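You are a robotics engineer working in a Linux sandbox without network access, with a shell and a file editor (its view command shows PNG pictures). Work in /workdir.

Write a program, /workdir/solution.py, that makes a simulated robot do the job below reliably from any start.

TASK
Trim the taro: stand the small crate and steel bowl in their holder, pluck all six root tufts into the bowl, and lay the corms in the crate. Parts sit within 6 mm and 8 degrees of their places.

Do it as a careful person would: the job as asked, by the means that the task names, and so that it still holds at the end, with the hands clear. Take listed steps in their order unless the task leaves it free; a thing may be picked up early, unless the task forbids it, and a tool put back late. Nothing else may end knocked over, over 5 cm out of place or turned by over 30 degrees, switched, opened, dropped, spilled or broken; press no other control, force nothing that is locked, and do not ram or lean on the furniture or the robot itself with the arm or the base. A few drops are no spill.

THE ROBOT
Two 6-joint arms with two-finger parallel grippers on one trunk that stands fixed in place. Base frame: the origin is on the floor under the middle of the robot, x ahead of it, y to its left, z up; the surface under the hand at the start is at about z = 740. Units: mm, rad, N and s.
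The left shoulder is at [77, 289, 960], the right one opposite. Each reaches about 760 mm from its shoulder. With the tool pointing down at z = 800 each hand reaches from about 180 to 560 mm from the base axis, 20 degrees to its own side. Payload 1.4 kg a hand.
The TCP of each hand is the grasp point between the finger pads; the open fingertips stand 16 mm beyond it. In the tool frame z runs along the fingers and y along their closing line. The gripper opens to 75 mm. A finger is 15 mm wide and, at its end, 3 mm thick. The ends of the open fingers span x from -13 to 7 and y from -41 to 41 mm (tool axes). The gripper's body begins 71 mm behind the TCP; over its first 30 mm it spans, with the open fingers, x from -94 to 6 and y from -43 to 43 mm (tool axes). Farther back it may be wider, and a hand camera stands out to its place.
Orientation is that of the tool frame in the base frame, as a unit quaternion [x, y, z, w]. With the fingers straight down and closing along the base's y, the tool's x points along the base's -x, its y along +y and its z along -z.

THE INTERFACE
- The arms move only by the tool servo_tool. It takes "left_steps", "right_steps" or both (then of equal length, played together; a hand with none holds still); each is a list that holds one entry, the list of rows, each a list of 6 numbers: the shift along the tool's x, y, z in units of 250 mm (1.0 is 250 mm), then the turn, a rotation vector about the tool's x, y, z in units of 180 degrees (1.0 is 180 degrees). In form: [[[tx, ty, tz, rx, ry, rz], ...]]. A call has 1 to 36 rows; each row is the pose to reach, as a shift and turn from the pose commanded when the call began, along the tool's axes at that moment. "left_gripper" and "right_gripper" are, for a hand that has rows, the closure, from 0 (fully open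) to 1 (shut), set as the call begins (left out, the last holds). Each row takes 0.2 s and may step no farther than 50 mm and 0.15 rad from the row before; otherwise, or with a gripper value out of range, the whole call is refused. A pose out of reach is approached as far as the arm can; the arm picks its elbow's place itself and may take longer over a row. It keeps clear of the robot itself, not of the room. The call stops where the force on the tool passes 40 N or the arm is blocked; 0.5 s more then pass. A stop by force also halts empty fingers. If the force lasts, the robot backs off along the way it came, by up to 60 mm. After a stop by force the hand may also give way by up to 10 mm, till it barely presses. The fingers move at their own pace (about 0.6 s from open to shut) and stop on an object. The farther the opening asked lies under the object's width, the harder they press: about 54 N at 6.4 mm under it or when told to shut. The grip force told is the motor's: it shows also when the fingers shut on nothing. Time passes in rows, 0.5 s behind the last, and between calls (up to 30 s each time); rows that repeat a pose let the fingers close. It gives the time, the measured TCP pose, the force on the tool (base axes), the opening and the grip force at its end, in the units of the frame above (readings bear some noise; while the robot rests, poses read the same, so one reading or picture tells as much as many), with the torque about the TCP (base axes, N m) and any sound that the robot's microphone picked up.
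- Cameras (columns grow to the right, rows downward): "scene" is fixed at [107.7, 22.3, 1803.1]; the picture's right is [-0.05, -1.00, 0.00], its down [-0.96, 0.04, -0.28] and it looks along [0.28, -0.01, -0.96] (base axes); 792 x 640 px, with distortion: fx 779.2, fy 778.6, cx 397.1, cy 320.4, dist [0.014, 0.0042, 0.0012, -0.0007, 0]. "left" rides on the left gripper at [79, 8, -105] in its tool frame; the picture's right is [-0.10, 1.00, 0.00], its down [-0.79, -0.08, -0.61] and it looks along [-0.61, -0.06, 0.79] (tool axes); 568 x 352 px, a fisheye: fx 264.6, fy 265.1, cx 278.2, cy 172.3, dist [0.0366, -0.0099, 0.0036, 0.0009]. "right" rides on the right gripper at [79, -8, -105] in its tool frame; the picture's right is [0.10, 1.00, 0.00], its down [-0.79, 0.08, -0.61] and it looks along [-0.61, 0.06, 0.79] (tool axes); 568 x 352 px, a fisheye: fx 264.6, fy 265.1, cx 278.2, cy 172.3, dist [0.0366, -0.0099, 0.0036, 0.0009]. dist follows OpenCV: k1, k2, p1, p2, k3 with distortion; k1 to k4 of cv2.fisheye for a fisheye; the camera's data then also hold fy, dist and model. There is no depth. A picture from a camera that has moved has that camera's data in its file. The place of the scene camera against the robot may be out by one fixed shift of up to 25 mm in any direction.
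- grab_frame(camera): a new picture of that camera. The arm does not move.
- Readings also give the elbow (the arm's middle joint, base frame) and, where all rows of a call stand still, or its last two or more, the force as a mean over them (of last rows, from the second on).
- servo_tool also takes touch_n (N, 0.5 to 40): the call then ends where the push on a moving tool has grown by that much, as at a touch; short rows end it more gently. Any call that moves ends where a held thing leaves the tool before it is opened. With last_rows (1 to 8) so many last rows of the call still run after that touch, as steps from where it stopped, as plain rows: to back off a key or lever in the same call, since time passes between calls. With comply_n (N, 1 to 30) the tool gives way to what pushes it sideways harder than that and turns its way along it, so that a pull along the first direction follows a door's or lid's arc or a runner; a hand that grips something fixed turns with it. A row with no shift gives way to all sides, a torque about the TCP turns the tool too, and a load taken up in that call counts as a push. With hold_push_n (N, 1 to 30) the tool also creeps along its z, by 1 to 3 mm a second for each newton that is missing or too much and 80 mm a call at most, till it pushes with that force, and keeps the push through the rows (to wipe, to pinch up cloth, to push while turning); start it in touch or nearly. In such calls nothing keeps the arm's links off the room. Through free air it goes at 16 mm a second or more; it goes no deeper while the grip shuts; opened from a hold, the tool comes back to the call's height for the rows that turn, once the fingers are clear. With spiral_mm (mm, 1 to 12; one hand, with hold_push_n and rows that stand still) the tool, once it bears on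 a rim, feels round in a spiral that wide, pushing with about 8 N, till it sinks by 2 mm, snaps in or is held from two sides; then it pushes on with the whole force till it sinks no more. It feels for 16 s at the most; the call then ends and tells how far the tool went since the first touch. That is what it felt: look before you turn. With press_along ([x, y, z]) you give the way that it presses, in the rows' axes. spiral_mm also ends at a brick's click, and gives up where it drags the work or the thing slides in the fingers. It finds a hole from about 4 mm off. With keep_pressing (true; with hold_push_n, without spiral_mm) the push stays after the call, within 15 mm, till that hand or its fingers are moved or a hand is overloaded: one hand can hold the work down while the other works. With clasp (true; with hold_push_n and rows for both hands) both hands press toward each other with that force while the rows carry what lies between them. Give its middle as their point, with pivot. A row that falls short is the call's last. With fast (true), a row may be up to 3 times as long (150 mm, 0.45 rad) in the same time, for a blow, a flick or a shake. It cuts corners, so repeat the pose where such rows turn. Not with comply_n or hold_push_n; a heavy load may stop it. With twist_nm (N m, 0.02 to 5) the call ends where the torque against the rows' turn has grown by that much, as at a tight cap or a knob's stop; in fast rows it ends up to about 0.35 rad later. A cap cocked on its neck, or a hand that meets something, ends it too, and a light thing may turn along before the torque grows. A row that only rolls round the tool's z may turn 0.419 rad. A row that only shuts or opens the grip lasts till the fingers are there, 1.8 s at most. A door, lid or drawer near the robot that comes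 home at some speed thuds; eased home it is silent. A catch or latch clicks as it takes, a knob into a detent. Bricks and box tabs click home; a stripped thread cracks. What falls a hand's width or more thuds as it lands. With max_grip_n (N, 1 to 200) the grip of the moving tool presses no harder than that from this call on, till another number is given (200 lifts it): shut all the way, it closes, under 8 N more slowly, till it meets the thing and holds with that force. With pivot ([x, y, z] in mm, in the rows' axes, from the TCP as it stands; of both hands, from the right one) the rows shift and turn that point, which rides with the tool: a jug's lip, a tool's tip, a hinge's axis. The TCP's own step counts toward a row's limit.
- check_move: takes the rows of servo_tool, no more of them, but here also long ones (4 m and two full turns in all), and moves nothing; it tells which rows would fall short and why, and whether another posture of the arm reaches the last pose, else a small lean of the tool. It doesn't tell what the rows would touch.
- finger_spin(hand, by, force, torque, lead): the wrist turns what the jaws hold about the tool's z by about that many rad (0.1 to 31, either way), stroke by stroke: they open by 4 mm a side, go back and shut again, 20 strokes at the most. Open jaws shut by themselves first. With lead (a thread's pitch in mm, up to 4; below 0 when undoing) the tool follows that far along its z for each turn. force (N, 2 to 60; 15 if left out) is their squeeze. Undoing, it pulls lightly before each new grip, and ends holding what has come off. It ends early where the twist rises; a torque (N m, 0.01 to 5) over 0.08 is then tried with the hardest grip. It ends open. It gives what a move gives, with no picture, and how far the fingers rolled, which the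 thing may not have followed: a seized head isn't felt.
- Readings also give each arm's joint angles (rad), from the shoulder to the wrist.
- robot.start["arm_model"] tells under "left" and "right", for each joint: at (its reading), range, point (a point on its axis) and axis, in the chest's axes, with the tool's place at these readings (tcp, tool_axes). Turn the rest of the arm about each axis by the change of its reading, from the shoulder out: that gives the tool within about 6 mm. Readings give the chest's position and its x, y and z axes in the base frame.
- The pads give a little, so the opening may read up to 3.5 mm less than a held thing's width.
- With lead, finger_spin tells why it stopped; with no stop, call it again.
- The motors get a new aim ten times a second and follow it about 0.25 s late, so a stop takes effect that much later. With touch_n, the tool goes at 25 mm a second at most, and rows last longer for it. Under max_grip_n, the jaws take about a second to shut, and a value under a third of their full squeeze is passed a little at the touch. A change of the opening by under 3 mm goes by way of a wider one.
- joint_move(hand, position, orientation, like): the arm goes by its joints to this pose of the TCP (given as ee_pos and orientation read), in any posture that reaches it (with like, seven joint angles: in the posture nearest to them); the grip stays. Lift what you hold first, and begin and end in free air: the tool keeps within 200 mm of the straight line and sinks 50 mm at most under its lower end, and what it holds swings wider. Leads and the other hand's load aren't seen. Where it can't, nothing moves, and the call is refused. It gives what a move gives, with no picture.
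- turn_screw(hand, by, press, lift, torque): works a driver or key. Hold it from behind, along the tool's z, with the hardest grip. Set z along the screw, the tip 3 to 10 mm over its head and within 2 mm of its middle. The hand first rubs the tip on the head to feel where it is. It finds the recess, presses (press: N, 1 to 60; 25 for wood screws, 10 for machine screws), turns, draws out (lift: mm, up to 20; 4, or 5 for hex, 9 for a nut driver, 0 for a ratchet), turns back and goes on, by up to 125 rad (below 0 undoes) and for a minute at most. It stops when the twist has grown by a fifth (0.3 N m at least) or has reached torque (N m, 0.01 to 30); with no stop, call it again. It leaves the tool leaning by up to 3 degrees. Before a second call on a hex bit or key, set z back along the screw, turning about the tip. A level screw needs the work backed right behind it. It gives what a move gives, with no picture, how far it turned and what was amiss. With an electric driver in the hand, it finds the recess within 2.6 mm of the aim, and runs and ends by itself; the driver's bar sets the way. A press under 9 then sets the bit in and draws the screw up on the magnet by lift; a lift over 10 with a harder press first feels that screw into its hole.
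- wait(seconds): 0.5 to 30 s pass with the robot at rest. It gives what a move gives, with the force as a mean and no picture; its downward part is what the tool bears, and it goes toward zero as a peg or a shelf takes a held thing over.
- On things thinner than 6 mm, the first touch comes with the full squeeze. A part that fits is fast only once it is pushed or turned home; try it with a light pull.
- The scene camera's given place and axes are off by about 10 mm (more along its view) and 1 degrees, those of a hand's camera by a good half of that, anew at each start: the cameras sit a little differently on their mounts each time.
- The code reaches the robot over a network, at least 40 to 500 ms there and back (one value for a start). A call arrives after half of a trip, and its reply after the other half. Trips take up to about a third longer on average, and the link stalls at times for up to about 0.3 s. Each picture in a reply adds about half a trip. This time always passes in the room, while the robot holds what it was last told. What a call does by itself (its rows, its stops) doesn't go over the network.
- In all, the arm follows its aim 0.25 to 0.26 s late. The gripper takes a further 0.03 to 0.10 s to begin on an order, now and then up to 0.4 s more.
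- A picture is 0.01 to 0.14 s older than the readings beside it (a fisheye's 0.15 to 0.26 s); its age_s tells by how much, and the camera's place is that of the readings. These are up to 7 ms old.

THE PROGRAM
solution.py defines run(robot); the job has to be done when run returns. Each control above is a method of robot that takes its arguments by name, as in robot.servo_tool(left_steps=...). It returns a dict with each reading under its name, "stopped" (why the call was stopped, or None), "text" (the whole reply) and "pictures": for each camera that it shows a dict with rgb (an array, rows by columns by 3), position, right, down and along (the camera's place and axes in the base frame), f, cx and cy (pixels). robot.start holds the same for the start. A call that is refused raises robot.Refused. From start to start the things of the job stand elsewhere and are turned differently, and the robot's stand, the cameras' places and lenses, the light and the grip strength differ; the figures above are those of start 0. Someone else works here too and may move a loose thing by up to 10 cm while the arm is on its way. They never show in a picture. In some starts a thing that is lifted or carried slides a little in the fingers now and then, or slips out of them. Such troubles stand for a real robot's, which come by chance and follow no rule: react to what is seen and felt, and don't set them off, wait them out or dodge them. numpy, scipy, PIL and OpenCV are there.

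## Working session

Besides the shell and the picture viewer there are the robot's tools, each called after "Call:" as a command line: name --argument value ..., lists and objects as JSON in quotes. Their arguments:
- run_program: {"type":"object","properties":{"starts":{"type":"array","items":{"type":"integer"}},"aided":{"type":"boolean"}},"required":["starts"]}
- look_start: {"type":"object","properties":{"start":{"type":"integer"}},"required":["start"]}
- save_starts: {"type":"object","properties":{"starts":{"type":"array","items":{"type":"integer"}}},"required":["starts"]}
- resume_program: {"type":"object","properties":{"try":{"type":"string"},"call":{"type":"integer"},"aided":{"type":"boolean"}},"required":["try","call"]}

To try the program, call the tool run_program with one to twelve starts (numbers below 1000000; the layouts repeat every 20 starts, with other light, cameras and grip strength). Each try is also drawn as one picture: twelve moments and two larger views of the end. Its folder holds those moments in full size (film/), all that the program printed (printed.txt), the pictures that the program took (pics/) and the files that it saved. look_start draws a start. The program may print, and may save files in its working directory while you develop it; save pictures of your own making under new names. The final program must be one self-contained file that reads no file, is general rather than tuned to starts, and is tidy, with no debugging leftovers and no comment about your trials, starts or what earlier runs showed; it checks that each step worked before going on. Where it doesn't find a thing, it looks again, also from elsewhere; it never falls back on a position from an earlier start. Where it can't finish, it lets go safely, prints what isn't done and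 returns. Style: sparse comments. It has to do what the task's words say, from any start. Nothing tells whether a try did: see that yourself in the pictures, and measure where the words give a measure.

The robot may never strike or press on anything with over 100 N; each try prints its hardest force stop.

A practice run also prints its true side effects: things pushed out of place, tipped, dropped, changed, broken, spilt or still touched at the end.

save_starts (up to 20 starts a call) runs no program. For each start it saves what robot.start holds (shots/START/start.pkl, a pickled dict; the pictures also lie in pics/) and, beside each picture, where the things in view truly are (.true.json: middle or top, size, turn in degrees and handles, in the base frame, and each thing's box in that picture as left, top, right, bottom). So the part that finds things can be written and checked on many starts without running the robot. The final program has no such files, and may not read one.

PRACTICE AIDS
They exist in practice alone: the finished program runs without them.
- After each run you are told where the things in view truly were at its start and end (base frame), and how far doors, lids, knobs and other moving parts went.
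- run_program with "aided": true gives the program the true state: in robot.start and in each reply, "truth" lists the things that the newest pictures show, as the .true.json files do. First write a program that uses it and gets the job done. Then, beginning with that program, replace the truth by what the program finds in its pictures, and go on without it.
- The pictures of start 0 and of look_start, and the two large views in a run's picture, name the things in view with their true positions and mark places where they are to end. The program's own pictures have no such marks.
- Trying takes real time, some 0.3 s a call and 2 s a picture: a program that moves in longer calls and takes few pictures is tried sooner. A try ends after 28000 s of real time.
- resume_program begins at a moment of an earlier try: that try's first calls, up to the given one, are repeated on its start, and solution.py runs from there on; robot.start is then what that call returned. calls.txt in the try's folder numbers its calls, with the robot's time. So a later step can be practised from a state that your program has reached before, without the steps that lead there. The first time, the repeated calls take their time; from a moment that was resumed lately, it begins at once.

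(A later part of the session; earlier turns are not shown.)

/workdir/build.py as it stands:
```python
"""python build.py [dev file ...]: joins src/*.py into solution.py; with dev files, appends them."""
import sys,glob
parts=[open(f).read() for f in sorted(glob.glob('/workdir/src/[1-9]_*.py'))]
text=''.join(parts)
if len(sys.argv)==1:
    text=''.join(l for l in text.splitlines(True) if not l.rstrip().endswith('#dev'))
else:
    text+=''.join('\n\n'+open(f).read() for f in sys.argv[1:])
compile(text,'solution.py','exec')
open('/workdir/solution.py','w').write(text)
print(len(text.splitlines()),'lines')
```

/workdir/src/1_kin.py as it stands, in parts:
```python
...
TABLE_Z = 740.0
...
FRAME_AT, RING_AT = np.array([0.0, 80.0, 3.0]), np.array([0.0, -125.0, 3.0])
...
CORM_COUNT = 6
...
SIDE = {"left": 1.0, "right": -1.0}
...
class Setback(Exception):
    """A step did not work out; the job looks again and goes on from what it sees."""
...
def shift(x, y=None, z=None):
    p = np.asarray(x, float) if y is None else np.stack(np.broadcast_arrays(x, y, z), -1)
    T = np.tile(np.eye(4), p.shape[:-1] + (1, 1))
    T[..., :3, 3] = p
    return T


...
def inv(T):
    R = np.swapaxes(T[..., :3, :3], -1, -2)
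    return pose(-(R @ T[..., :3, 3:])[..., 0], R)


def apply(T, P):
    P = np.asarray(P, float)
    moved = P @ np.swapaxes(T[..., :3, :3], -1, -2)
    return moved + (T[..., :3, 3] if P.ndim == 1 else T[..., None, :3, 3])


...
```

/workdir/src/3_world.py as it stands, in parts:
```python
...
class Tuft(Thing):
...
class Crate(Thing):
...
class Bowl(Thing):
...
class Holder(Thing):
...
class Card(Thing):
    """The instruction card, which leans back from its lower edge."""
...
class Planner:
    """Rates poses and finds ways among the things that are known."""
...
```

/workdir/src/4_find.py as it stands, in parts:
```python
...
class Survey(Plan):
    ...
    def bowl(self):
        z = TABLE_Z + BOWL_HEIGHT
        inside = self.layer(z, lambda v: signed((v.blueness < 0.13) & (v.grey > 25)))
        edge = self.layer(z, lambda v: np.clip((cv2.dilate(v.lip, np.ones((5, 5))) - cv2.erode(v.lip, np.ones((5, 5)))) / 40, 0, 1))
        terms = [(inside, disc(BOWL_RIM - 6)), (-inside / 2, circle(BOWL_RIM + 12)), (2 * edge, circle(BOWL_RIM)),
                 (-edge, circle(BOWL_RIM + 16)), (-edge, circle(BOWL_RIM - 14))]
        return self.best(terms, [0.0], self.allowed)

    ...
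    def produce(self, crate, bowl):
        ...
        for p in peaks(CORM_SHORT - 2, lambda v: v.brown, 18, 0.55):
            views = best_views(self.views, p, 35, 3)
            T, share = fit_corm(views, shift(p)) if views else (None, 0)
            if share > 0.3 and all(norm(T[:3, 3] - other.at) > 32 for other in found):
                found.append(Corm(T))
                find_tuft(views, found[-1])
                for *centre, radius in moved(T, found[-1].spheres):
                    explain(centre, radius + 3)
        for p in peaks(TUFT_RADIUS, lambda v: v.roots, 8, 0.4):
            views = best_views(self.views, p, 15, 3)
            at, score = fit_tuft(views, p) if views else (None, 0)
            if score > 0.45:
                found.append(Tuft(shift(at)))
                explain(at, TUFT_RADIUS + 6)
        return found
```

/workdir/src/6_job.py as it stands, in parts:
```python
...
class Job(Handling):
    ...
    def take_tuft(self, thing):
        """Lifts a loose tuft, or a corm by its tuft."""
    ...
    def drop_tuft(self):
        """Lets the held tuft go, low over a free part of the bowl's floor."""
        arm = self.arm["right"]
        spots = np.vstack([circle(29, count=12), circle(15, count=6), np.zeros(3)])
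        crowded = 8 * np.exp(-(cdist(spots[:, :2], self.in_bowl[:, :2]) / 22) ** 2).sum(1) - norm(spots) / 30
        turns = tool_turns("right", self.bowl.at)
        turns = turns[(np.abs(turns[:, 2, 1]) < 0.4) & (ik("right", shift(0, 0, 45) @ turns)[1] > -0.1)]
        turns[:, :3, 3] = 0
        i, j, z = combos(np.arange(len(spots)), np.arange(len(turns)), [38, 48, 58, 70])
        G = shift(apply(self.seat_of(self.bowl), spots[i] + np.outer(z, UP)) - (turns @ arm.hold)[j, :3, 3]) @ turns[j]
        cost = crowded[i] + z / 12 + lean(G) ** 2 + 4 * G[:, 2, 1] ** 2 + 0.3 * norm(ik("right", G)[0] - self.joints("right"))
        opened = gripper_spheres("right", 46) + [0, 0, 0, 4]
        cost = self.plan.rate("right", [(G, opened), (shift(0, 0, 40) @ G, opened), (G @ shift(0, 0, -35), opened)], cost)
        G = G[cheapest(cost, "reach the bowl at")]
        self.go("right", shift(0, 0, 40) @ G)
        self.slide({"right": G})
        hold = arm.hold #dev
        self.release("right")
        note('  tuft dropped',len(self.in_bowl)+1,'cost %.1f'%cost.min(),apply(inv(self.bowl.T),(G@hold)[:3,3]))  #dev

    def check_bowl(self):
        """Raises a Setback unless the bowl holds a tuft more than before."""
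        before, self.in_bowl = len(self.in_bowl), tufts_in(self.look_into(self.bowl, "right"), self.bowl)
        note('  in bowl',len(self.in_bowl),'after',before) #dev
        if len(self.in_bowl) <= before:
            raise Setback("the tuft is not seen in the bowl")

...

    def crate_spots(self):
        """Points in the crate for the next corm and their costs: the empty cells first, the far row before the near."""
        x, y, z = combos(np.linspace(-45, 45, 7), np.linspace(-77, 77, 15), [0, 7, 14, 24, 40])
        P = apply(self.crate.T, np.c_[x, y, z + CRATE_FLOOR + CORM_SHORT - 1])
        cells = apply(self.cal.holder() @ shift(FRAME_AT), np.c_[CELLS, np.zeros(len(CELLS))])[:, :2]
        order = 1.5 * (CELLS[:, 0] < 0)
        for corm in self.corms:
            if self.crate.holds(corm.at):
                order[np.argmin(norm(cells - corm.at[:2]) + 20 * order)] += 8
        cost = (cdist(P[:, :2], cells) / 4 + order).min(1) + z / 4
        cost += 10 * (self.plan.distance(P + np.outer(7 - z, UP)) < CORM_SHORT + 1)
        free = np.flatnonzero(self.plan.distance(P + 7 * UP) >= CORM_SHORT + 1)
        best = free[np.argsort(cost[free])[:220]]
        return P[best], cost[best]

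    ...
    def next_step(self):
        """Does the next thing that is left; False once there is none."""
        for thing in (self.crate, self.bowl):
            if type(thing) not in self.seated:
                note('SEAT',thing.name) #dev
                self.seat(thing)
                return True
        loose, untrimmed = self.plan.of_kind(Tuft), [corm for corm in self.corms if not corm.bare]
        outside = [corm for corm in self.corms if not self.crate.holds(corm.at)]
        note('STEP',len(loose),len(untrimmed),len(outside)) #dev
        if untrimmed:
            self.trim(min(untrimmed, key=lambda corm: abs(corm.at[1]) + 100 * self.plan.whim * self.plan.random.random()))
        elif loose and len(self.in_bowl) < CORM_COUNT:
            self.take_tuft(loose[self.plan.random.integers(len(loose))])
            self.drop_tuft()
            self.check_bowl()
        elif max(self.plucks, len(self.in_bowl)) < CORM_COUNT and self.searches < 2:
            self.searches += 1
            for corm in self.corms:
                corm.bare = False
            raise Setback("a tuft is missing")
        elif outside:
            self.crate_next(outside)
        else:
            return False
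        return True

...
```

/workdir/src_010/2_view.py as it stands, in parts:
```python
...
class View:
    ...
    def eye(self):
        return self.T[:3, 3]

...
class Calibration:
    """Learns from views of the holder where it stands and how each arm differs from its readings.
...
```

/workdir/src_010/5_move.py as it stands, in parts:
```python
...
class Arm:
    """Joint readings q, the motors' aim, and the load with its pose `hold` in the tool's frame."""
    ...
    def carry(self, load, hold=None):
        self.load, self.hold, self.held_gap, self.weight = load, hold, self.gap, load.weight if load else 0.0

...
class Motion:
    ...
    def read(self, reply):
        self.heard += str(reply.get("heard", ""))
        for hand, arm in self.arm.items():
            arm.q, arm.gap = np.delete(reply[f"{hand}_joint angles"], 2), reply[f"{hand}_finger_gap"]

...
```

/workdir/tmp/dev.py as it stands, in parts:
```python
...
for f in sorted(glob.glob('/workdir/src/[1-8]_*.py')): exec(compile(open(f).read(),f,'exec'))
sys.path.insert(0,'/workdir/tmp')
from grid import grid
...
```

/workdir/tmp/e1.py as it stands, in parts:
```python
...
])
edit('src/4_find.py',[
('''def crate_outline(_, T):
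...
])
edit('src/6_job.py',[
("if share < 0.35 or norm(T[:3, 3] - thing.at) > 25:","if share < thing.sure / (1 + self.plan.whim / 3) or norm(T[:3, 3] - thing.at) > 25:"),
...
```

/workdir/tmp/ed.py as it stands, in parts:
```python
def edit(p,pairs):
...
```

```bash
cd /workdir && for f in $(grep -l thud runs/*/dev.txt); do echo == $f; grep -B4 -A4 thud $f | cut -c1-160; done | head -70
```

```text
== runs/005_start1/dev.txt
[74 131s] pull 4 ('l', 36.1, 51.2, [-0.3, 0.0, -0.1], array([476.9 , -26.88, 844.82]), array([ 3.39, -0.74,  8.72])) ('r', 24.1, 11.3, [3.2, 1.5, -1.5], array([
[75 132s] pull 5 ('l', 36.1, 50.9, [0.1, -0.6, 0.2], array([477.03, -26.85, 844.92]), array([ 3.29, -0.74,  8.62])) ('r', 24.1, 12.0, [1.6, 0.0, -1.4], array([4
[76 133s] pull 6 ('l', 36.1, 51.0, [-0.7, 0.0, -0.3], array([477.02, -26.88, 845.  ]), array([ 3.29, -0.74,  8.52])) ('r', 24.1, 11.1, [1.2, 0.0, -0.4], array([
[78 133s] [('taro c', [404.0, 132.0, 761.0], -3.0, 22), ('root t', [403.0, 143.0, 796.0], -3.0, 22), ('taro c', [377.0, 54.0, 760.0], 15.0, 21), ('root t', [379
[81 141s] SOUND heard thud
[82 141s] [('root t', [403.0, 143.0, 796.0], -3.0, 22), ('root t', [379.0, 43.0, 791.0], 15.0, 21), ('root t', [399.0, -27.0, 793.0], 2.0, 7), ('root t', [679.0
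[88 153s] [518.67  59.48 768.  ]
[88 153s] [('taro c', [404.0, 132.0, 761.0], -3.0, 22), ('taro c', [377.0, 54.0, 760.0], 15.0, 21), ('taro c', [400.0, -28.0, 759.0], 2.0, 7), ('taro c', [520.0
[91 160s] tuft grip 0.11917806224266006 0.8185111359011643
--
[130 216s] pull 12 ('l', 41.9, 26.3, [0.4, -0.6, -0.5], array([470.02,  56.15, 850.1 ]), array([2.01, 1.65, 6.32])) ('r', 25.3, 29.5, [4.0, 2.3, -2.2], array([4
[131 216s] pull 13 ('l', 41.9, 26.7, [0.5, -0.4, 0.5], array([470.01,  56.26, 850.1 ]), array([2.01, 1.55, 6.32])) ('r', 25.3, 28.2, [3.4, 0.8, -2.5], array([46
[132 218s] pull 14 ('l', 41.9, 26.3, [0.8, -0.1, 0.2], array([470.01,  56.36, 850.19]), array([2.01, 1.45, 6.22])) ('r', 25.3, 28.9, [0.9, 0.4, -1.5], array([46
[134 218s] [('taro c', [404.0, 132.0, 761.0], -3.0, 22), ('root t', [403.0, 143.0, 796.0], -3.0, 22), ('taro c', [377.0, 54.0, 760.0], 15.0, 21), ('root t', [37
[137 224s] SOUND heard thud
[138 224s] [('root t', [403.0, 143.0, 796.0], -3.0, 22), ('root t', [379.0, 43.0, 791.0], 15.0, 21), ('root t', [665.0, -325.0, 756.0], -98.0, 90), ('root t', [
[144 236s] [519.39 -10.51 768.  ]
[144 236s] [('taro c', [404.0, 132.0, 761.0], -3.0, 22), ('taro c', [377.0, 54.0, 760.0], 15.0, 21), ('taro c', [528.0, -40.0, 763.0], 129.0, 168), ('taro c', [
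[147 244s] tuft grip 0.1305132614839204 27.829378620639993
== runs/008_start6/dev.txt
[283 657s]     truth err corm [-4.8  1.7  0.6] yaw -31 tilt 39 tuft [ 5.4  0.4 -6. ] yaw -31 tilt 39
[287 663s]     settle 2.2 -> 1.5 in 2
[288 665s]   shut right corm 39.9
[289 666s]   lay right cost 5.6 [-178.   34.   21.] lean 34
[290 669s] SOUND heard pop, thud
[290 669s]     settle 0.9 -> 0.9 in 0
[294 674s]   refit corm 1 share 0.97 [  2.5  -10.61  -0.23]
[294 674s]   tuft score 0.01
[294 674s]     truth err corm [-9.2 -7.1  0.8] yaw -19 tilt 7
== runs/009_start17/dev.txt
[222 618s]     truth err corm [-3.2 -2.3  2. ] yaw 30 tilt 22 tuft [-0.8 -1.1  3.1] yaw 30 tilt 22
[225 624s]     settle 1.9 -> 0.6 in 1
[226 625s]   shut right corm 22.3
[227 627s]   meet cost 1.8 [460.   0. 875.] 1.4 1.5 -1.0 0.0 -0.3 [ 0.31  0.61  2.28 -0.95  0.5  -1.28]
[228 636s] SOUND heard pop, thud
[229 643s] SETBACK the tuft came off before the corm was held
[235 665s]   tuft dropped 4 cost 2.8
[255 717s]   vessel crate share 0.88 [622.16  18.37 741.3 ]
[255 717s]   vessel bowl share 0.65 [ 625.39 -183.23  739.22]
```

```bash
cd /workdir && cat > tmp/e2.py <<'E'
import sys; sys.path.insert(0,'/workdir/tmp')
from ed import edit
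edit('src/6_job.py',[
(('''        elif loose and len(self.in_bowl) < CORM_COUNT:''','        elif outside:'),'''        elif len(self.in_bowl) < CORM_COUNT and (loose or self.plucks < CORM_COUNT) and self.searches < 8:
            self.gather(loose)
'''),
('''    def crate_spots(self):''','''    def gather(self, loose):
        """Brings a loose tuft to the bowl; with none in sight, has the corms looked at anew."""
        self.searches += 1 if loose else 3
        if not loose:
            for corm in self.corms:
                corm.bare = False
            raise Setback("a tuft is missing")
        self.take_tuft(loose[self.searches % len(loose)])
        self.drop_tuft()
        self.check_bowl()

    def crate_spots(self):'''),
])
edit('src/4_find.py',[("lambda v: v.roots, 8, 0.4)","lambda v: v.roots, 8, 0.3)"),("            if score > 0.45:\n                found.append(Tuft","            if score > 0.33:\n                found.append(Tuft")])
E
python tmp/e2.py
cat > tmp/drop.py <<'E'
exec(open('/workdir/tmp/dev.py').read())
note=lambda *a:print(*a)
class J(Job):
    def __init__(j,hx,hy):
        j.plan=plan=Planner(); plan.floor=TABLE_Z; H=shift(hx,hy,TABLE_Z)
        j.cal=Calibration(); j.cal.holder_guess=H; j.arm={h:Arm(h) for h in SIDE}; j.in_bowl=np.zeros((0,3))
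        j.crate=Crate(H@shift(FRAME_AT)); j.bowl=Bowl(H@shift(RING_AT)); plan.things+=[Holder(H),Card(H@shift(100,0,0),600),j.crate,j.bowl]
    def joints(j,h): return np.array([0.,.8,1.5,.3,1.5,0])
    def go(j,*a,**k): pass
    def slide(j,g): j.G=g['right']
    def release(j,h): j.in_bowl=np.vstack([j.in_bowl,apply(inv(j.bowl.T),(j.G@j.arm[h].hold)[:3,3])])
for hx,hy in ((620,-20),(620,30),(420,-170),(420,30),(520,-70)):
    j=J(hx,hy); t=time.time(); print(hx,hy)
    for n in range(6):
        j.arm['right'].gap=24; j.arm['right'].carry(Tuft(np.eye(4)),shift(-3,0,9.5)); j.drop_tuft()
    print(time.time()-t)
E
python tmp/drop.py | cut -c1-100
```

```text
620 -20
  tuft dropped 2 cost 4.1 [14.5  25.11 38.  ]
  tuft dropped 3 cost 4.5 [ 25.11 -14.5   38.  ]
  tuft dropped 4 cost 5.4 [-15.   0.  38.]
  tuft dropped 5 cost 8.2 [-14.5  -25.11  58.  ]
  tuft dropped 6 cost 9.6 [-14.5   25.11  48.  ]
  tuft dropped 7 cost 10.9 [29.  0. 38.]
1.2724823951721191
620 30
  tuft dropped 2 cost 4.1 [25.11 14.5  38.  ]
  tuft dropped 3 cost 5.5 [-15.   0.  48.]
  tuft dropped 4 cost 6.3 [ 25.11 -14.5   38.  ]
  tuft dropped 5 cost 7.8 [ 0. 29. 48.]
  tuft dropped 6 cost 8.4 [-14.5  -25.11  58.  ]
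  tuft dropped 7 cost 12.1 [-25.11  14.5   58.  ]
1.359473466873169
420 -170
  tuft dropped 2 cost 3.2 [29.  0. 38.]
  tuft dropped 3 cost 3.8 [-29.   0.  38.]
  tuft dropped 4 cost 4.3 [ 0. 29. 38.]
  tuft dropped 5 cost 4.4 [  0. -29.  38.]
  tuft dropped 6 cost 9.1 [ 0.  0. 38.]
  tuft dropped 7 cost 11.2 [25.11 14.5  38.  ]
2.277081251144409
420 30
  tuft dropped 2 cost 3.2 [25.11 14.5  38.  ]
  tuft dropped 3 cost 3.9 [-25.11 -14.5   38.  ]
  tuft dropped 4 cost 4.3 [ 14.5  -25.11  38.  ]
  tuft dropped 5 cost 4.3 [-14.5   25.11  38.  ]
  tuft dropped 6 cost 9.1 [ 0.  0. 38.]
  tuft dropped 7 cost 11.3 [29.  0. 38.]
1.7748925685882568
520 -70
  tuft dropped 2 cost 3.2 [29.  0. 38.]
  tuft dropped 3 cost 4.0 [-25.11 -14.5   38.  ]
  tuft dropped 4 cost 3.9 [ 0. 29. 38.]
  tuft dropped 5 cost 5.3 [ 14.5  -25.11  38.  ]
  tuft dropped 6 cost 7.3 [-25.11  14.5   48.  ]
  tuft dropped 7 cost 10.0 [25.11 14.5  38.  ]
1.6667850017547607
```

```bash
cd /workdir && sed -i 's/\[38, 48, 58, 70\]/[42, 50, 60, 70]/' src/6_job.py && python build.py dev/log.py && python - <<'E'
import ast,builtins
src=open('/workdir/solution.py').read(); t=ast.parse(src)
defined=set(dir(builtins))
for n in ast.walk(t):
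    if isinstance(n,(ast.FunctionDef,ast.ClassDef)): defined.add(n.name)
    if isinstance(n,ast.Name) and isinstance(n.ctx,ast.Store): defined.add(n.id)
    if isinstance(n,ast.arg): defined.add(n.arg)
    if isinstance(n,ast.alias): defined.add((n.asname or n.name).split('.')[0])
    if isinstance(n,ast.ExceptHandler) and n.name: defined.add(n.name)
print({n.id for n in ast.walk(t) if isinstance(n,ast.Name) and n.id not in defined})
E
```

```text
2014 lines
set()
```

Call:
run_program --starts '[6,8,20,21,22,23,27,29]' --aided true

```text
start 6: the program ran to its end; ended at 1045 s after 415 calls; force stops 0; side effects: none; picture: runs/011_start6/film.png
truly, at the start (base frame, mm): small crate middle [503.0, 250.0, 777.0], turned 114.0 degrees; steel bowl middle [532.0, -476.0, 771.0], turned 113.0 degrees; taro corm middle [390.0, 65.0, 761.0], turned -3.0 degrees; root tuft middle [389.0, 76.0, 796.0], turned -3.0 degrees; taro corm middle [327.0, -46.0, 760.0], turned 15.0 degrees; root tuft middle [329.0, -57.0, 791.0], turned 15.0 degrees; taro corm middle [350.0, -128.0, 759.0], turned 2.0 degrees; root tuft middle [349.0, -127.0, 793.0], turned 2.0 degrees; taro corm middle [309.0, -235.0, 758.0], turned -34.0 degrees; root tuft middle [296.0, -241.0, 786.0], turned -34.0 degrees; taro corm middle [406.0, -287.0, 761.0], turned -7.0 degrees; root tuft middle [401.0, -291.0, 794.0], turned -7.0 degrees; taro corm middle [334.0, -378.0, 759.0], turned -13.0 degrees; root tuft middle [337.0, -364.0, 789.0], turned -13.0 degrees; leaflet middle [728.0, -149.0, 873.0], turned -85.0 degrees
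truly, at the end (base frame, mm): small crate middle [516.0, -92.0, 781.0], turned 90.0 degrees; steel bowl middle [519.0, -295.0, 775.0], turned 136.0 degrees; taro corm middle [488.0, -91.0, 771.0], turned 177.0 degrees; root tuft middle [487.0, -295.0, 761.0], turned -51.0 degrees; taro corm middle [547.0, -160.0, 769.0], turned 107.0 degrees; root tuft middle [552.0, -292.0, 760.0], turned -12.0 degrees; taro corm middle [487.0, -163.0, 768.0], turned 90.0 degrees; root tuft middle [540.0, -265.0, 761.0], turned 59.0 degrees; taro corm middle [485.0, -35.0, 768.0], turned 43.0 degrees; root tuft middle [504.0, -315.0, 760.0], turned 45.0 degrees; taro corm middle [546.0, -35.0, 769.0], turned -54.0 degrees; root tuft middle [510.0, -259.0, 760.0], turned 75.0 degrees; taro corm middle [547.0, -94.0, 768.0], turned 109.0 degrees; root tuft middle [528.0, -324.0, 761.0], turned 92.0 degrees
Done.

start 8: the program ran to its end; ended at 1740 s after 611 calls; force stops 0; side effects: none; picture: runs/011_start8/film.png
truly, at the start (base frame, mm): small crate middle [585.0, 366.0, 777.0], turned 47.0 degrees; steel bowl middle [753.0, -477.0, 771.0], turned 50.0 degrees; taro corm middle [519.0, 164.0, 761.0], turned 27.0 degrees; root tuft middle [513.0, 173.0, 796.0], turned 27.0 degrees; taro corm middle [427.0, 54.0, 760.0], turned 15.0 degrees; root tuft middle [429.0, 43.0, 791.0], turned 15.0 degrees; taro corm middle [450.0, -28.0, 759.0], turned 2.0 degrees; root tuft middle [449.0, -27.0, 793.0], turned 2.0 degrees; taro corm middle [454.0, -218.0, 758.0], turned -8.0 degrees; root tuft middle [446.0, -229.0, 786.0], turned -8.0 degrees; taro corm middle [536.0, -338.0, 760.0], turned -108.0 degrees; root tuft middle [533.0, -333.0,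 794.0], turned -108.0 degrees; taro corm middle [433.0, -315.0, 759.0], turned 19.0 degrees; root tuft middle [428.0, -302.0, 789.0], turned 19.0 degrees
truly, at the end (base frame, mm): small crate middle [618.0, 13.0, 781.0], turned -90.0 degrees; steel bowl middle [618.0, -195.0, 775.0], turned 49.0 degrees; taro corm middle [608.0, 9.0, 770.0], turned -163.0 degrees; root tuft middle [603.0, -215.0, 761.0], turned 13.0 degrees; taro corm middle [617.0, 52.0, 768.0], turned 1.0 degrees; root tuft middle [639.0, -165.0, 760.0], turned 23.0 degrees; taro corm middle [567.0, 65.0, 768.0], turned -79.0 degrees; root tuft middle [633.0, -225.0, 760.0], turned -31.0 degrees; taro corm middle [628.0, -53.0, 768.0], turned -31.0 degrees; root tuft middle [644.0, -195.0, 760.0], turned -79.0 degrees; taro corm middle [657.0, 79.0, 769.0], turned 137.0 degrees; root tuft middle [587.0, -172.0, 760.0], turned 114.0 degrees; taro corm middle [658.0, 3.0, 768.0], turned 109.0 degrees; root tuft middle [614.0, -172.0, 761.0], turned -61.0 degrees
5 corms are seen in the crate

start 20: the program ran to its end; ended at 1032 s after 398 calls; force stops 0; side effects: none; picture: runs/011_start20/film.png
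truly, at the start (base frame, mm): small crate middle [506.0, 299.0, 777.0], turned -102.0 degrees; steel bowl middle [521.0, -358.0, 771.0], turned 123.0 degrees; taro corm middle [332.0, 169.0, 761.0], turned -31.0 degrees; root tuft middle [337.0, 179.0, 796.0], turned -31.0 degrees; taro corm middle [327.0, 54.0, 760.0], turned 15.0 degrees; root tuft middle [329.0, 43.0, 791.0], turned 15.0 degrees; taro corm middle [350.0, -28.0, 759.0], turned 2.0 degrees; root tuft middle [349.0, -27.0, 793.0], turned 2.0 degrees; taro corm middle [349.0, -110.0, 758.0], turned 5.0 degrees; root tuft middle [343.0, -122.0, 786.0], turned 5.0 degrees; taro corm middle [305.0, -191.0, 760.0], turned -175.0 degrees; root tuft middle [308.0, -187.0, 794.0], turned -175.0 degrees; taro corm middle [340.0, -282.0, 759.0], turned 47.0 degrees; root tuft middle [329.0, -273.0, 789.0], turned 47.0 degrees
truly, at the end (base frame, mm): small crate middle [516.0, 7.0, 781.0], turned -90.0 degrees; steel bowl middle [519.0, -194.0, 775.0], turned 160.0 degrees; taro corm middle [488.0, 6.0, 769.0], turned 171.0 degrees; root tuft middle [511.0, -172.0, 760.0], turned -174.0 degrees; taro corm middle [486.0, 75.0, 769.0], turned -88.0 degrees; root tuft middle [539.0, -170.0, 760.0], turned 46.0 degrees; taro corm middle [547.0, 8.0, 769.0], turned -81.0 degrees; root tuft middle [556.0, -198.0, 761.0], turned 16.0 degrees; taro corm middle [499.0, -60.0, 768.0], turned -73.0 degrees; root tuft middle [500.0, -206.0, 760.0], turned 8.0 degrees; taro corm middle [549.0, 72.0, 769.0], turned -114.0 degrees; root tuft middle [526.0, -231.0, 760.0], turned 102.0 degrees; taro corm middle [563.0, -59.0, 768.0], turned -75.0 degrees; root tuft middle [530.0, -195.0, 762.0], turned 9.0 degrees
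Done.

start 21: the program ran to its end; ended at 1185 s after 417 calls; force stops 0; side effects: none; picture: runs/011_start21/film.png
truly, at the start (base frame, mm): small crate middle [526.0, 324.0, 777.0], turned 93.0 degrees; steel bowl middle [644.0, -346.0, 771.0], turned -33.0 degrees; taro corm middle [404.0, 132.0, 761.0], turned -3.0 degrees; root tuft middle [403.0, 143.0, 796.0], turned -3.0 degrees; taro corm middle [377.0, 54.0, 760.0], turned 15.0 degrees; root tuft middle [379.0, 43.0, 791.0], turned 15.0 degrees; taro corm middle [400.0, -28.0, 759.0], turned 2.0 degrees; root tuft middle [399.0, -27.0, 793.0], turned 2.0 degrees; taro corm middle [403.0, -161.0, 758.0], turned -61.0 degrees; root tuft middle [389.0, -161.0, 786.0], turned -61.0 degrees; taro corm middle [388.0, -414.0, 760.0], turned 40.0 degrees; root tuft middle [388.0, -420.0, 794.0], turned 40.0 degrees; taro corm middle [431.0, -320.0, 759.0], turned -3.0 degrees; root tuft middle [432.0, -306.0, 789.0], turned -3.0 degrees
truly, at the end (base frame, mm): small crate middle [569.0, 11.0, 781.0], turned 90.0 degrees; steel bowl middle [569.0, -195.0, 775.0], turned -24.0 degrees; taro corm middle [544.0, 66.0, 769.0], turned -174.0 degrees; root tuft middle [582.0, -193.0, 760.0], turned -149.0 degrees; taro corm middle [535.0, -60.0, 769.0], turned 5.0 degrees; root tuft middle [555.0, -191.0, 760.0], turned -12.0 degrees; taro corm middle [607.0, -51.0, 769.0], turned -84.0 degrees; root tuft middle [594.0, -166.0, 761.0], turned 65.0 degrees; taro corm middle [545.0, 3.0, 769.0], turned -164.0 degrees; root tuft middle [586.0, -226.0, 760.0], turned 77.0 degrees; taro corm middle [597.0, 70.0, 770.0], turned 100.0 degrees; root tuft middle [569.0, -168.0, 761.0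], turned -53.0 degrees; taro corm middle [599.0, 9.0, 769.0], turned 119.0 degrees; root tuft middle [546.0, -214.0, 761.0], turned 12.0 degrees
Done.

start 22: the program ran to its end; ended at 1052 s after 384 calls; force stops 0; side effects: none; picture: runs/011_start22/film.png
truly, at the start (base frame, mm): small crate middle [545.0, 363.0, 777.0], turned -12.0 degrees; steel bowl middle [480.0, -404.0, 771.0], turned 130.0 degrees; taro corm middle [320.0, 213.0, 761.0], turned -30.0 degrees; root tuft middle [324.0, 223.0, 796.0], turned -30.0 degrees; taro corm middle [327.0, 104.0, 760.0], turned 15.0 degrees; root tuft middle [329.0, 93.0, 791.0], turned 15.0 degrees; taro corm middle [350.0, 22.0, 759.0], turned 2.0 degrees; root tuft middle [349.0, 23.0, 793.0], turned 2.0 degrees; taro corm middle [391.0, -65.0, 758.0], turned -10.0 degrees; root tuft middle [382.0, -76.0, 786.0], turned -10.0 degrees; taro corm middle [339.0, -136.0, 760.0], turned -4.0 degrees; root tuft middle [335.0, -140.0, 794.0], turned -4.0 degrees; taro corm middle [366.0, -230.0, 759.0], turned 6.0 degrees; root tuft middle [365.0, -215.0, 789.0], turned 6.0 degrees
truly, at the end (base frame, mm): small crate middle [516.0, 57.0, 781.0], turned -90.0 degrees; steel bowl middle [520.0, -145.0, 775.0], turned 180.0 degrees; taro corm middle [483.0, 55.0, 769.0], turned -88.0 degrees; root tuft middle [494.0, -124.0, 760.0], turned -158.0 degrees; taro corm middle [559.0, 118.0, 769.0], turned -102.0 degrees; root tuft middle [534.0, -174.0, 760.0], turned -78.0 degrees; taro corm middle [497.0, 117.0, 769.0], turned 83.0 degrees; root tuft middle [541.0, -115.0, 761.0], turned 64.0 degrees; taro corm middle [545.0, -3.0, 769.0], turned 86.0 degrees; root tuft middle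 [513.0, -156.0, 760.0], turned 58.0 degrees; taro corm middle [487.0, -15.0, 769.0], turned 98.0 degrees; root tuft middle [518.0, -108.0, 760.0], turned 87.0 degrees; taro corm middle [545.0, 60.0, 768.0], turned 112.0 degrees; root tuft middle [556.0, -140.0, 760.0], turned 17.0 degrees
Done.

start 23: the program ran to its end; ended at 1020 s after 410 calls; force stops 0; side effects: none; picture: runs/011_start23/film.png
truly, at the start (base frame, mm): small crate middle [521.0, 341.0, 777.0], turned 100.0 degrees; steel bowl middle [467.0, -490.0, 771.0], turned 109.0 degrees; taro corm middle [329.0, 210.0, 761.0], turned -23.0 degrees; root tuft middle [332.0, 221.0, 796.0], turned -23.0 degrees; taro corm middle [277.0, 54.0, 760.0], turned 15.0 degrees; root tuft middle [279.0, 43.0, 791.0], turned 15.0 degrees; taro corm middle [300.0, -28.0, 759.0], turned 2.0 degrees; root tuft middle [299.0, -27.0, 793.0], turned 2.0 degrees; taro corm middle [333.0, -138.0, 758.0], turned 2.0 degrees; root tuft middle [326.0, -150.0, 786.0], turned 2.0 degrees; taro corm middle [380.0, -310.0, 760.0], turned 15.0 degrees; root tuft middle [378.0, -316.0, 794.0], turned 15.0 degrees; taro corm middle [278.0, -304.0, 759.0], turned 9.0 degrees; root tuft middle [275.0, -290.0, 789.0], turned 9.0 degrees; leaflet middle [732.0, 12.0, 873.0], turned -90.0 degrees
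truly, at the end (base frame, mm): small crate middle [468.0, 8.0, 781.0], turned 90.0 degrees; steel bowl middle [468.0, -196.0, 775.0], turned 149.0 degrees; taro corm middle [440.0, 9.0, 770.0], turned -140.0 degrees; root tuft middle [494.0, -167.0, 764.0], turned -17.0 degrees; taro corm middle [434.0, 68.0, 769.0], turned -74.0 degrees; root tuft middle [504.0, -194.0, 760.0], turned -8.0 degrees; taro corm middle [436.0, -67.0, 769.0], turned 56.0 degrees; root tuft middle [434.0, -180.0, 761.0], turned -44.0 degrees; taro corm middle [497.0, -56.0, 769.0], turned 34.0 degrees; root tuft middle [472.0, -213.0, 760.0], turned 99.0 degrees; taro corm middle [505.0, 1.0, 769.0], turned -46.0 degrees; root tuft middle [459.0, -189.0, 759.0], turned 110.0 degrees; taro corm middle [499.0, 71.0, 768.0], turned 87.0 degrees; root tuft middle [447.0, -216.0, 761.0], turned -32.0 degrees
Done.

start 27: the program ran to its end; ended at 1115 s after 418 calls; force stops 0; side effects: none; picture: runs/011_start27/film.png
truly, at the start (base frame, mm): small crate middle [522.0, 288.0, 777.0], turned -137.0 degrees; steel bowl middle [536.0, -518.0, 771.0], turned 172.0 degrees; taro corm middle [432.0, 96.0, 761.0], turned -24.0 degrees; root tuft middle [436.0, 107.0, 796.0], turned -24.0 degrees; taro corm middle [377.0, 4.0, 760.0], turned 15.0 degrees; root tuft middle [379.0, -7.0, 791.0], turned 15.0 degrees; taro corm middle [400.0, -78.0, 759.0], turned 2.0 degrees; root tuft middle [399.0, -77.0, 793.0], turned 2.0 degrees; taro corm middle [368.0, -163.0, 758.0], turned -25.0 degrees; root tuft middle [356.0, -170.0, 786.0], turned -25.0 degrees; taro corm middle [593.0, -357.0, 760.0], turned -54.0 degrees; root tuft middle [587.0, -357.0, 794.0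], turned -54.0 degrees; taro corm middle [484.0, -351.0, 759.0], turned 28.0 degrees; root tuft middle [477.0, -338.0, 789.0], turned 28.0 degrees
truly, at the end (base frame, mm): small crate middle [566.0, -40.0, 781.0], turned 90.0 degrees; steel bowl middle [570.0, -246.0, 775.0], turned -148.0 degrees; taro corm middle [538.0, -109.0, 769.0], turned -89.0 degrees; root tuft middle [555.0, -245.0, 760.0], turned -53.0 degrees; taro corm middle [538.0, 21.0, 768.0], turned -4.0 degrees; root tuft middle [605.0, -257.0, 760.0], turned -68.0 degrees; taro corm middle [601.0, -105.0, 768.0], turned -76.0 degrees; root tuft middle [581.0, -224.0, 760.0], turned 110.0 degrees; taro corm middle [540.0, -47.0, 769.0], turned -132.0 degrees; root tuft middle [539.0, -268.0, 760.0], turned -94.0 degrees; taro corm middle [599.0, -40.0, 769.0], turned -73.0 degrees; root tuft middle [555.0, -212.0, 760.0], turned -93.0 degrees; taro corm middle [603.0, 32.0, 768.0], turned -64.0 degrees; root tuft middle [578.0, -270.0, 760.0], turned -175.0 degrees
Done.

start 29: the program ran to its end; ended at 1131 s after 431 calls; force stops 0; side effects: none; picture: runs/011_start29/film.png
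truly, at the start (base frame, mm): small crate middle [368.0, 500.0, 777.0], turned -67.0 degrees; steel bowl middle [360.0, -319.0, 771.0], turned -170.0 degrees; taro corm middle [206.0, 259.0, 761.0], turned -12.0 degrees; root tuft middle [207.0, 270.0, 796.0], turned -12.0 degrees; taro corm middle [227.0, 154.0, 760.0], turned 15.0 degrees; root tuft middle [229.0, 143.0, 791.0], turned 15.0 degrees; taro corm middle [250.0, 72.0, 759.0], turned 2.0 degrees; root tuft middle [249.0, 73.0, 793.0], turned 2.0 degrees; taro corm middle [281.0, -48.0, 758.0], turned -4.0 degrees; root tuft middle [273.0, -60.0, 786.0], turned -4.0 degrees; taro corm middle [204.0, -325.0, 760.0], turned -179.0 degrees; root tuft middle [208.0, -321.0, 794.0], turned -179.0 degrees; taro corm middle [231.0, -162.0, 759.0], turned 15.0 degrees; root tuft middle [227.0, -148.0, 789.0], turned 15.0 degrees; leaflet middle [656.0, 122.0, 873.0], turned -98.0 degrees
truly, at the end (base frame, mm): small crate middle [419.0, 108.0, 781.0], turned -90.0 degrees; steel bowl middle [419.0, -95.0, 775.0], turned -160.0 degrees; taro corm middle [450.0, 43.0, 771.0], turned 66.0 degrees; root tuft middle [410.0, -78.0, 761.0], turned -103.0 degrees; taro corm middle [450.0, 110.0, 769.0], turned -93.0 degrees; root tuft middle [416.0, -134.0, 763.0], turned 111.0 degrees; taro corm middle [385.0, 42.0, 769.0], turned 24.0 degrees; root tuft middle [383.0, -89.0, 761.0], turned 2.0 degrees; taro corm middle [387.0, 127.0, 768.0], turned -75.0 degrees; root tuft middle [437.0, -63.0, 760.0], turned 32.0 degrees; taro corm middle [452.0, 174.0, 769.0], turned 93.0 degrees; root tuft middle [398.0, -108.0, 760.0], turned -51.0 degrees; taro corm middle [389.0, 178.0, 768.0], turned -41.0 degrees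; root tuft middle [437.0, -100.0, 760.0], turned 41.0 degrees
Done.
```

```bash
cd /workdir && grep -H "SETBACK\|STOP\|thud\|Error" runs/011*/dev.txt | sed 's/runs.011_//; s/.dev.txt//' | cut -c1-140; grep -H "seated?" runs/011*/dev.txt | sed 's/runs.011_//; s/.dev.txt//' | cut -c1-120
```

```text
start29:[216 575s] SETBACK no free pose to grip the tuft at
start8:[408 1156s] SETBACK no free pose to grip the corm at
start8:[428 1211s] SETBACK no free pose to grip the corm at
start8:[465 1316s] SETBACK no free pose to grip the corm at
start8:[502 1426s] SETBACK no free pose to grip the corm at
start8:[541 1541s] SETBACK the corm's tuft is out of sight
start8:[574 1634s] SETBACK no free pose to grip the corm at
start20:[72 185s]   seated? share 0.98 aside 4.0 raised -0.3 lean 0.3 askew 0.1
start20:[107 260s]   seated? share 0.84 aside 0.7 raised 0.1 lean 0.7 askew 0.0
start21:[73 203s]   seated? share 0.97 aside 0.8 raised -0.4 lean 0.2 askew 0.3
start21:[108 284s]   seated? share 0.85 aside 0.8 raised 0.8 lean 0.7 askew 0.0
start22:[72 198s]   seated? share 0.93 aside 3.5 raised 0.2 lean 0.4 askew 0.2
start22:[101 265s]   seated? share 0.81 aside 0.9 raised 0.5 lean 0.8 askew 0.0
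start23:[69 181s]   seated? share 0.97 aside 3.1 raised 1.2 lean 0.7 askew 0.1
start23:[103 255s]   seated? share 0.74 aside 0.6 raised 0.1 lean 0.6 askew 0.0
start27:[75 198s]   seated? share 0.96 aside 3.7 raised 0.0 lean 0.5 askew 0.1
start27:[106 273s]   seated? share 0.77 aside 2.7 raised 0.2 lean 1.4 askew 0.0
start29:[69 193s]   seated? share 0.92 aside 3.0 raised -0.1 lean 0.3 askew 0.3
start29:[99 258s]   seated? share 0.70 aside 0.2 raised -0.0 lean 0.7 askew 0.0
start6:[72 188s]   seated? share 0.93 aside 4.1 raised -0.8 lean 0.2 askew 0.1
start6:[106 259s]   seated? share 0.63 aside 0.5 raised 1.2 lean 1.5 askew 0.0
start8:[71 204s]   seated? share 0.89 aside 1.2 raised 0.5 lean 1.0 askew 0.4
start8:[105 281s]   seated? share 0.80 aside 1.1 raised -0.0 lean 0.7 askew 0.0
```

View /workdir/runs/011_start8/film.png

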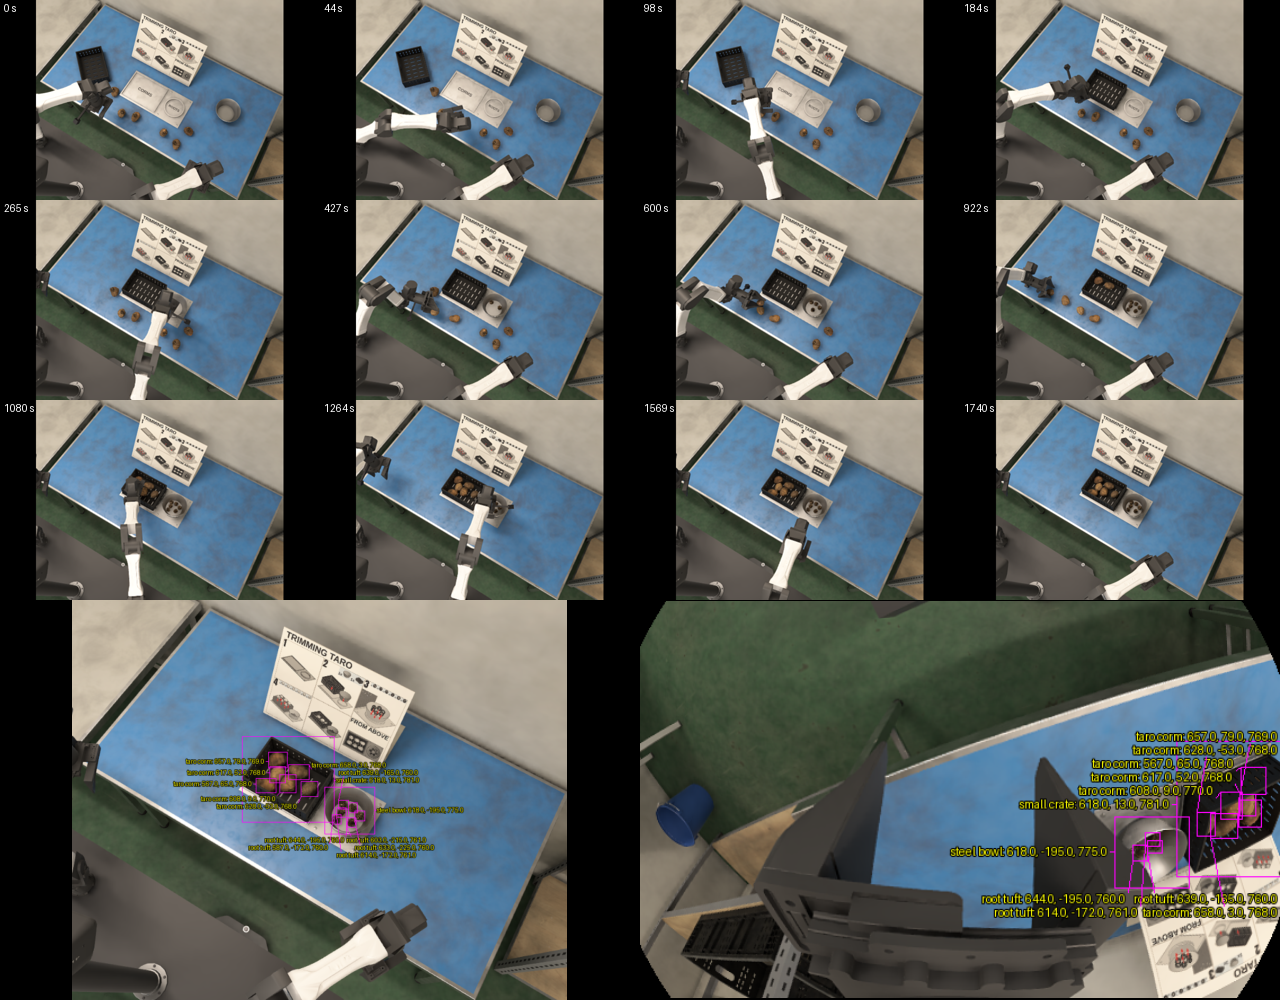

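```bash
cd /workdir && awk -F'[][ ]' '$2>=280' runs/011_start8/dev.txt | grep -v "settle\|vessel\|refit\|truth err" | sed "s/('crate[^)]*), ('bowl[^)]*),//; s/\.0//g; s/'//g; s/False/F/g; s/True/T/g; s/np.float64//g" | cut -c1-290 | head -64; awk -F'[][ ]' '$2>=208 && $2<=232' runs/011_start29/dev.txt | cut -c1-170
```

```text
[282 807s]   in bowl 6 after 5
[282 807s] STEP 0 0 6
[282 807s] crate next left [435.73 420.92 7601] grip 0.4 {left: (7.234350391826566), right: (7.69922181834984)}
[294 835s]   shut left corm 39.4
[295 837s]   lay left cost 8 [31.2  81.54 33.89] lean 52
[304 860s]   in crate 1 of 1
[304 860s] STEP 0 0 5
[304 860s] crate next left [530.58 349.39 7606] grip 0.5 {left: (8.592304630178985), right: (12.844434294076327)}
[311 880s]   shut left corm 42.9
[312 882s]   lay left cost 9.9 [ 30.81 147.61  40.2 ] lean 34
[320 906s]   in crate 2 of 2
[320 906s] STEP 0 0 4
[320 906s] crate next left [445.92 285.34 760.  ] grip 0.4 {left: (10.266238875352684), right: (12.808221166736208)}
[328 926s]   shut left corm 37.8
[329 928s]   lay left cost 11.1 [16.68 15.44 34.78] lean 52
[336 952s]   in crate 3 of 3
[336 952s] STEP 0 0 3
[336 952s] crate next left [443.23 1739 7606] grip 0.4 {left: (12.90049424500286), right: (12.879260610135471)}
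[342 970s]   shut left corm 44.2
[343 972s]   lay left cost 12.9 [-28.7   81.18  41.67] lean 34
[350 993s]   in crate 4 of 4
[350 993s] STEP 0 0 2
[350 993s] crate next left [441.    62.46 759.86] grip 0.6 {left: (15.335044079055288), right: (15.580537751792559)}
[358 1015s]   shut left corm 40.6
[359 1016s]   lay left cost 15.6 [-296 147.29  50.97] lean 34
[368 1041s]   in crate 5 of 5
[368 1041s] STEP 0 0 1
[368 1041s] crate next right [440.76 -38.6  760.18] grip 0.5 {left: (324656544075918), right: (30.876300908656145)}
[376 1065s]   shut right corm 44.5
[377 1067s]   lay right cost 31.5 [-28.77 136.46  679] lean 52
[386 1092s]   in crate 5 of 6
[386 1092s] STEP 0 0 0
[407 1148s] survey [ (corm, [659, 3, 768], F, T), (corm, [621, 49, 768], T, F), (corm, [605, 2, 768], F, T), (corm, [660, 77, 768], F, T), (corm, [632, -60, 768], F, T), (corm, [569, 57, 768], T, F)]
[407 1148s] STEP 0 2 0
[408 1156s] SETBACK no free pose to grip the corm at
[427 1203s] survey [ (corm, [659, 2, 768], F, T), (corm, [621, 49, 768], T, F), (corm, [605, 0, 768], F, T), (corm, [663, 74, 768], F, T), (corm, [632, -61, 768], F, T), (corm, [569, 57, 768], T, F)]
[427 1203s] STEP 0 2 0
[428 1211s] SETBACK no free pose to grip the corm at
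[447 1258s] survey [ (corm, [659, 2, 768], F, T), (corm, [657, 73, 768], F, T), (corm, [632, -58, 768], F, T), (corm, [571, 54, 768], T, F)]
[453 1275s] survey [ (corm, [661, -3, 768], F, T), (corm, [607, 2, 768], T, F), (corm, [658, 73, 768], F, T), (corm, [632, -58, 768], F, T), (corm, [571, 53, 768], T, F)]
[459 1295s] survey [ (corm, [661, -2, 768], F, T), (corm, [607, 2, 768], T, F), (corm, [658, 73, 768], F, T), (corm, [630, -60, 768], F, T), (corm, [571, 53, 768], T, F)]
[465 1316s] survey [ (corm, [661, -2, 768], F, T), (corm, [607, 2, 768], T, F), (corm, [658, 73, 768], F, T), (corm, [630, -60, 768], F, T), (corm, [571, 53, 768], T, F)]
[465 1316s] STEP 0 2 0
[465 1316s] SETBACK no free pose to grip the corm at
[484 1363s] survey [ (corm, [661, -5, 768], F, T), (corm, [609, 2, 768], T, F), (corm, [667, 74, 768], F, T), (corm, [631, -61, 768], F, T)]
[490 1382s] survey [ (corm, [661, -5, 768], F, T), (corm, [609, 2, 768], T, F), (corm, [667, 74, 768], F, T), (corm, [631, -61, 768], F, T)]
[496 1402s] survey [ (corm, [660, -1, 768], F, T), (corm, [656, 75, 768], F, T), (corm, [631, -61, 768], F, T), (corm, [623, 51, 769], T, F), (corm, [573, 54, 768], T, F)]
[502 1426s] survey [ (corm, [660, -1, 768], F, T), (corm, [656, 75, 768], F, T), (corm, [631, -61, 768], F, T), (corm, [623, 51, 769], T, F), (corm, [573, 54, 768], T, F)]
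[502 1426s] STEP 0 2 0
[502 1426s] SETBACK no free pose to grip the corm at
[521 1471s] survey [ (corm, [663, -4, 768], F, T), (corm, [665, 77, 768], F, T), (corm, [604, 3, 768], T, F), (corm, [630, -58, 768], F, T), (tuft, [696, 10, 760], F, 0), (tuft, [710, 9, 751], F, 0), (tuft, [700, -8, 756], F, 0)]
[527 1489s] survey [ (corm, [663, -4, 768], F, T), (corm, [665, 77, 768], F, T), (corm, [604, 3, 768], T, F), (corm, [630, -58, 768], F, T), (tuft, [696, 10, 760], F, 0), (tuft, [710, 9, 751], F, 0), (tuft, [700, -8, 756], F, 0)]
[533 1510s] survey [ (corm, [661, -3, 768], F, T), (corm, [665, 77, 768], F, T), (corm, [606, 3, 768], T, F), (corm, [630, -58, 768], F, T), (tuft, [702, 67, 755], F, 0), (tuft, [702, -11, 756], F, 0)]
[539 1533s] survey [ (corm, [661, -3, 768], F, T), (corm, [665, 77, 768], F, T), (corm, [606, 3, 768], T, F), (corm, [630, -58, 768], F, T), (tuft, [702, -11, 756], F, 0), (tuft, [698, 65, 760], F, 0)]
[539 1533s] STEP 2 1 0
[541 1541s]   tuft score 0.22
[541 1541s] SETBACK the corms tuft is out of sight
[562 1596s] survey [ (corm, [659, 2, 768], F, T), (corm, [664, 74, 768], F, T), (corm, [608, 3, 768], F, T), (corm, [630, -58, 768], F, T), (corm, [570, 57, 768], F, T)]
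[568 1613s] survey [ (corm, [659, 2, 768], F, T), (corm, [664, 74, 768], F, T), (corm, [608, 3, 768], F, T), (corm, [570, 57, 768], F, T), (corm, [630, -58, 768], F, T)]
[574 1634s] survey [ (corm, [659, 2, 768], F, T), (corm, [623, 50, 769], T, F), (corm, [608, 2, 768], F, T), (corm, [659, 80, 768], F, T), (corm, [631, -61, 768], F, T), (corm, [570, 57, 768], F, T)]
[574 1634s] STEP 0 1 0
[574 1634s] SETBACK no free pose to grip the corm at
[593 1688s] survey [ (corm, [659, 3, 768], F, T), (corm, [662, 74, 768], F, T), (corm, [631, -59, 768], F, T), (corm, [569, 56, 768], F, T)]
[599 1704s] survey [ (corm, [658, 3, 768], F, T), (corm, [631, -59, 768], F, T), (corm, [664, 73, 768], F, T), (corm, [569, 57, 768], F, T)]
[210 556s]   refit corm 1 share 1.00 [6.15 3.66 0.06]
[210 556s]     truth err corm [ 1.1 -0.6  1.1] yaw 2 tilt 169
[214 568s]   in bowl 4 after 3
[214 568s] STEP 2 2 6
[216 575s]   refit corm 1 share 0.85 [-0.88 -0.99  0.04]
[216 575s]   tuft score 0.84
[216 575s]     truth err corm [ 2.3 -0.5 -1. ] yaw 16 tilt 22 tuft [ 1.   1.8 -4. ] yaw 16 tilt 22
[216 575s] SETBACK no free pose to grip the tuft at
```

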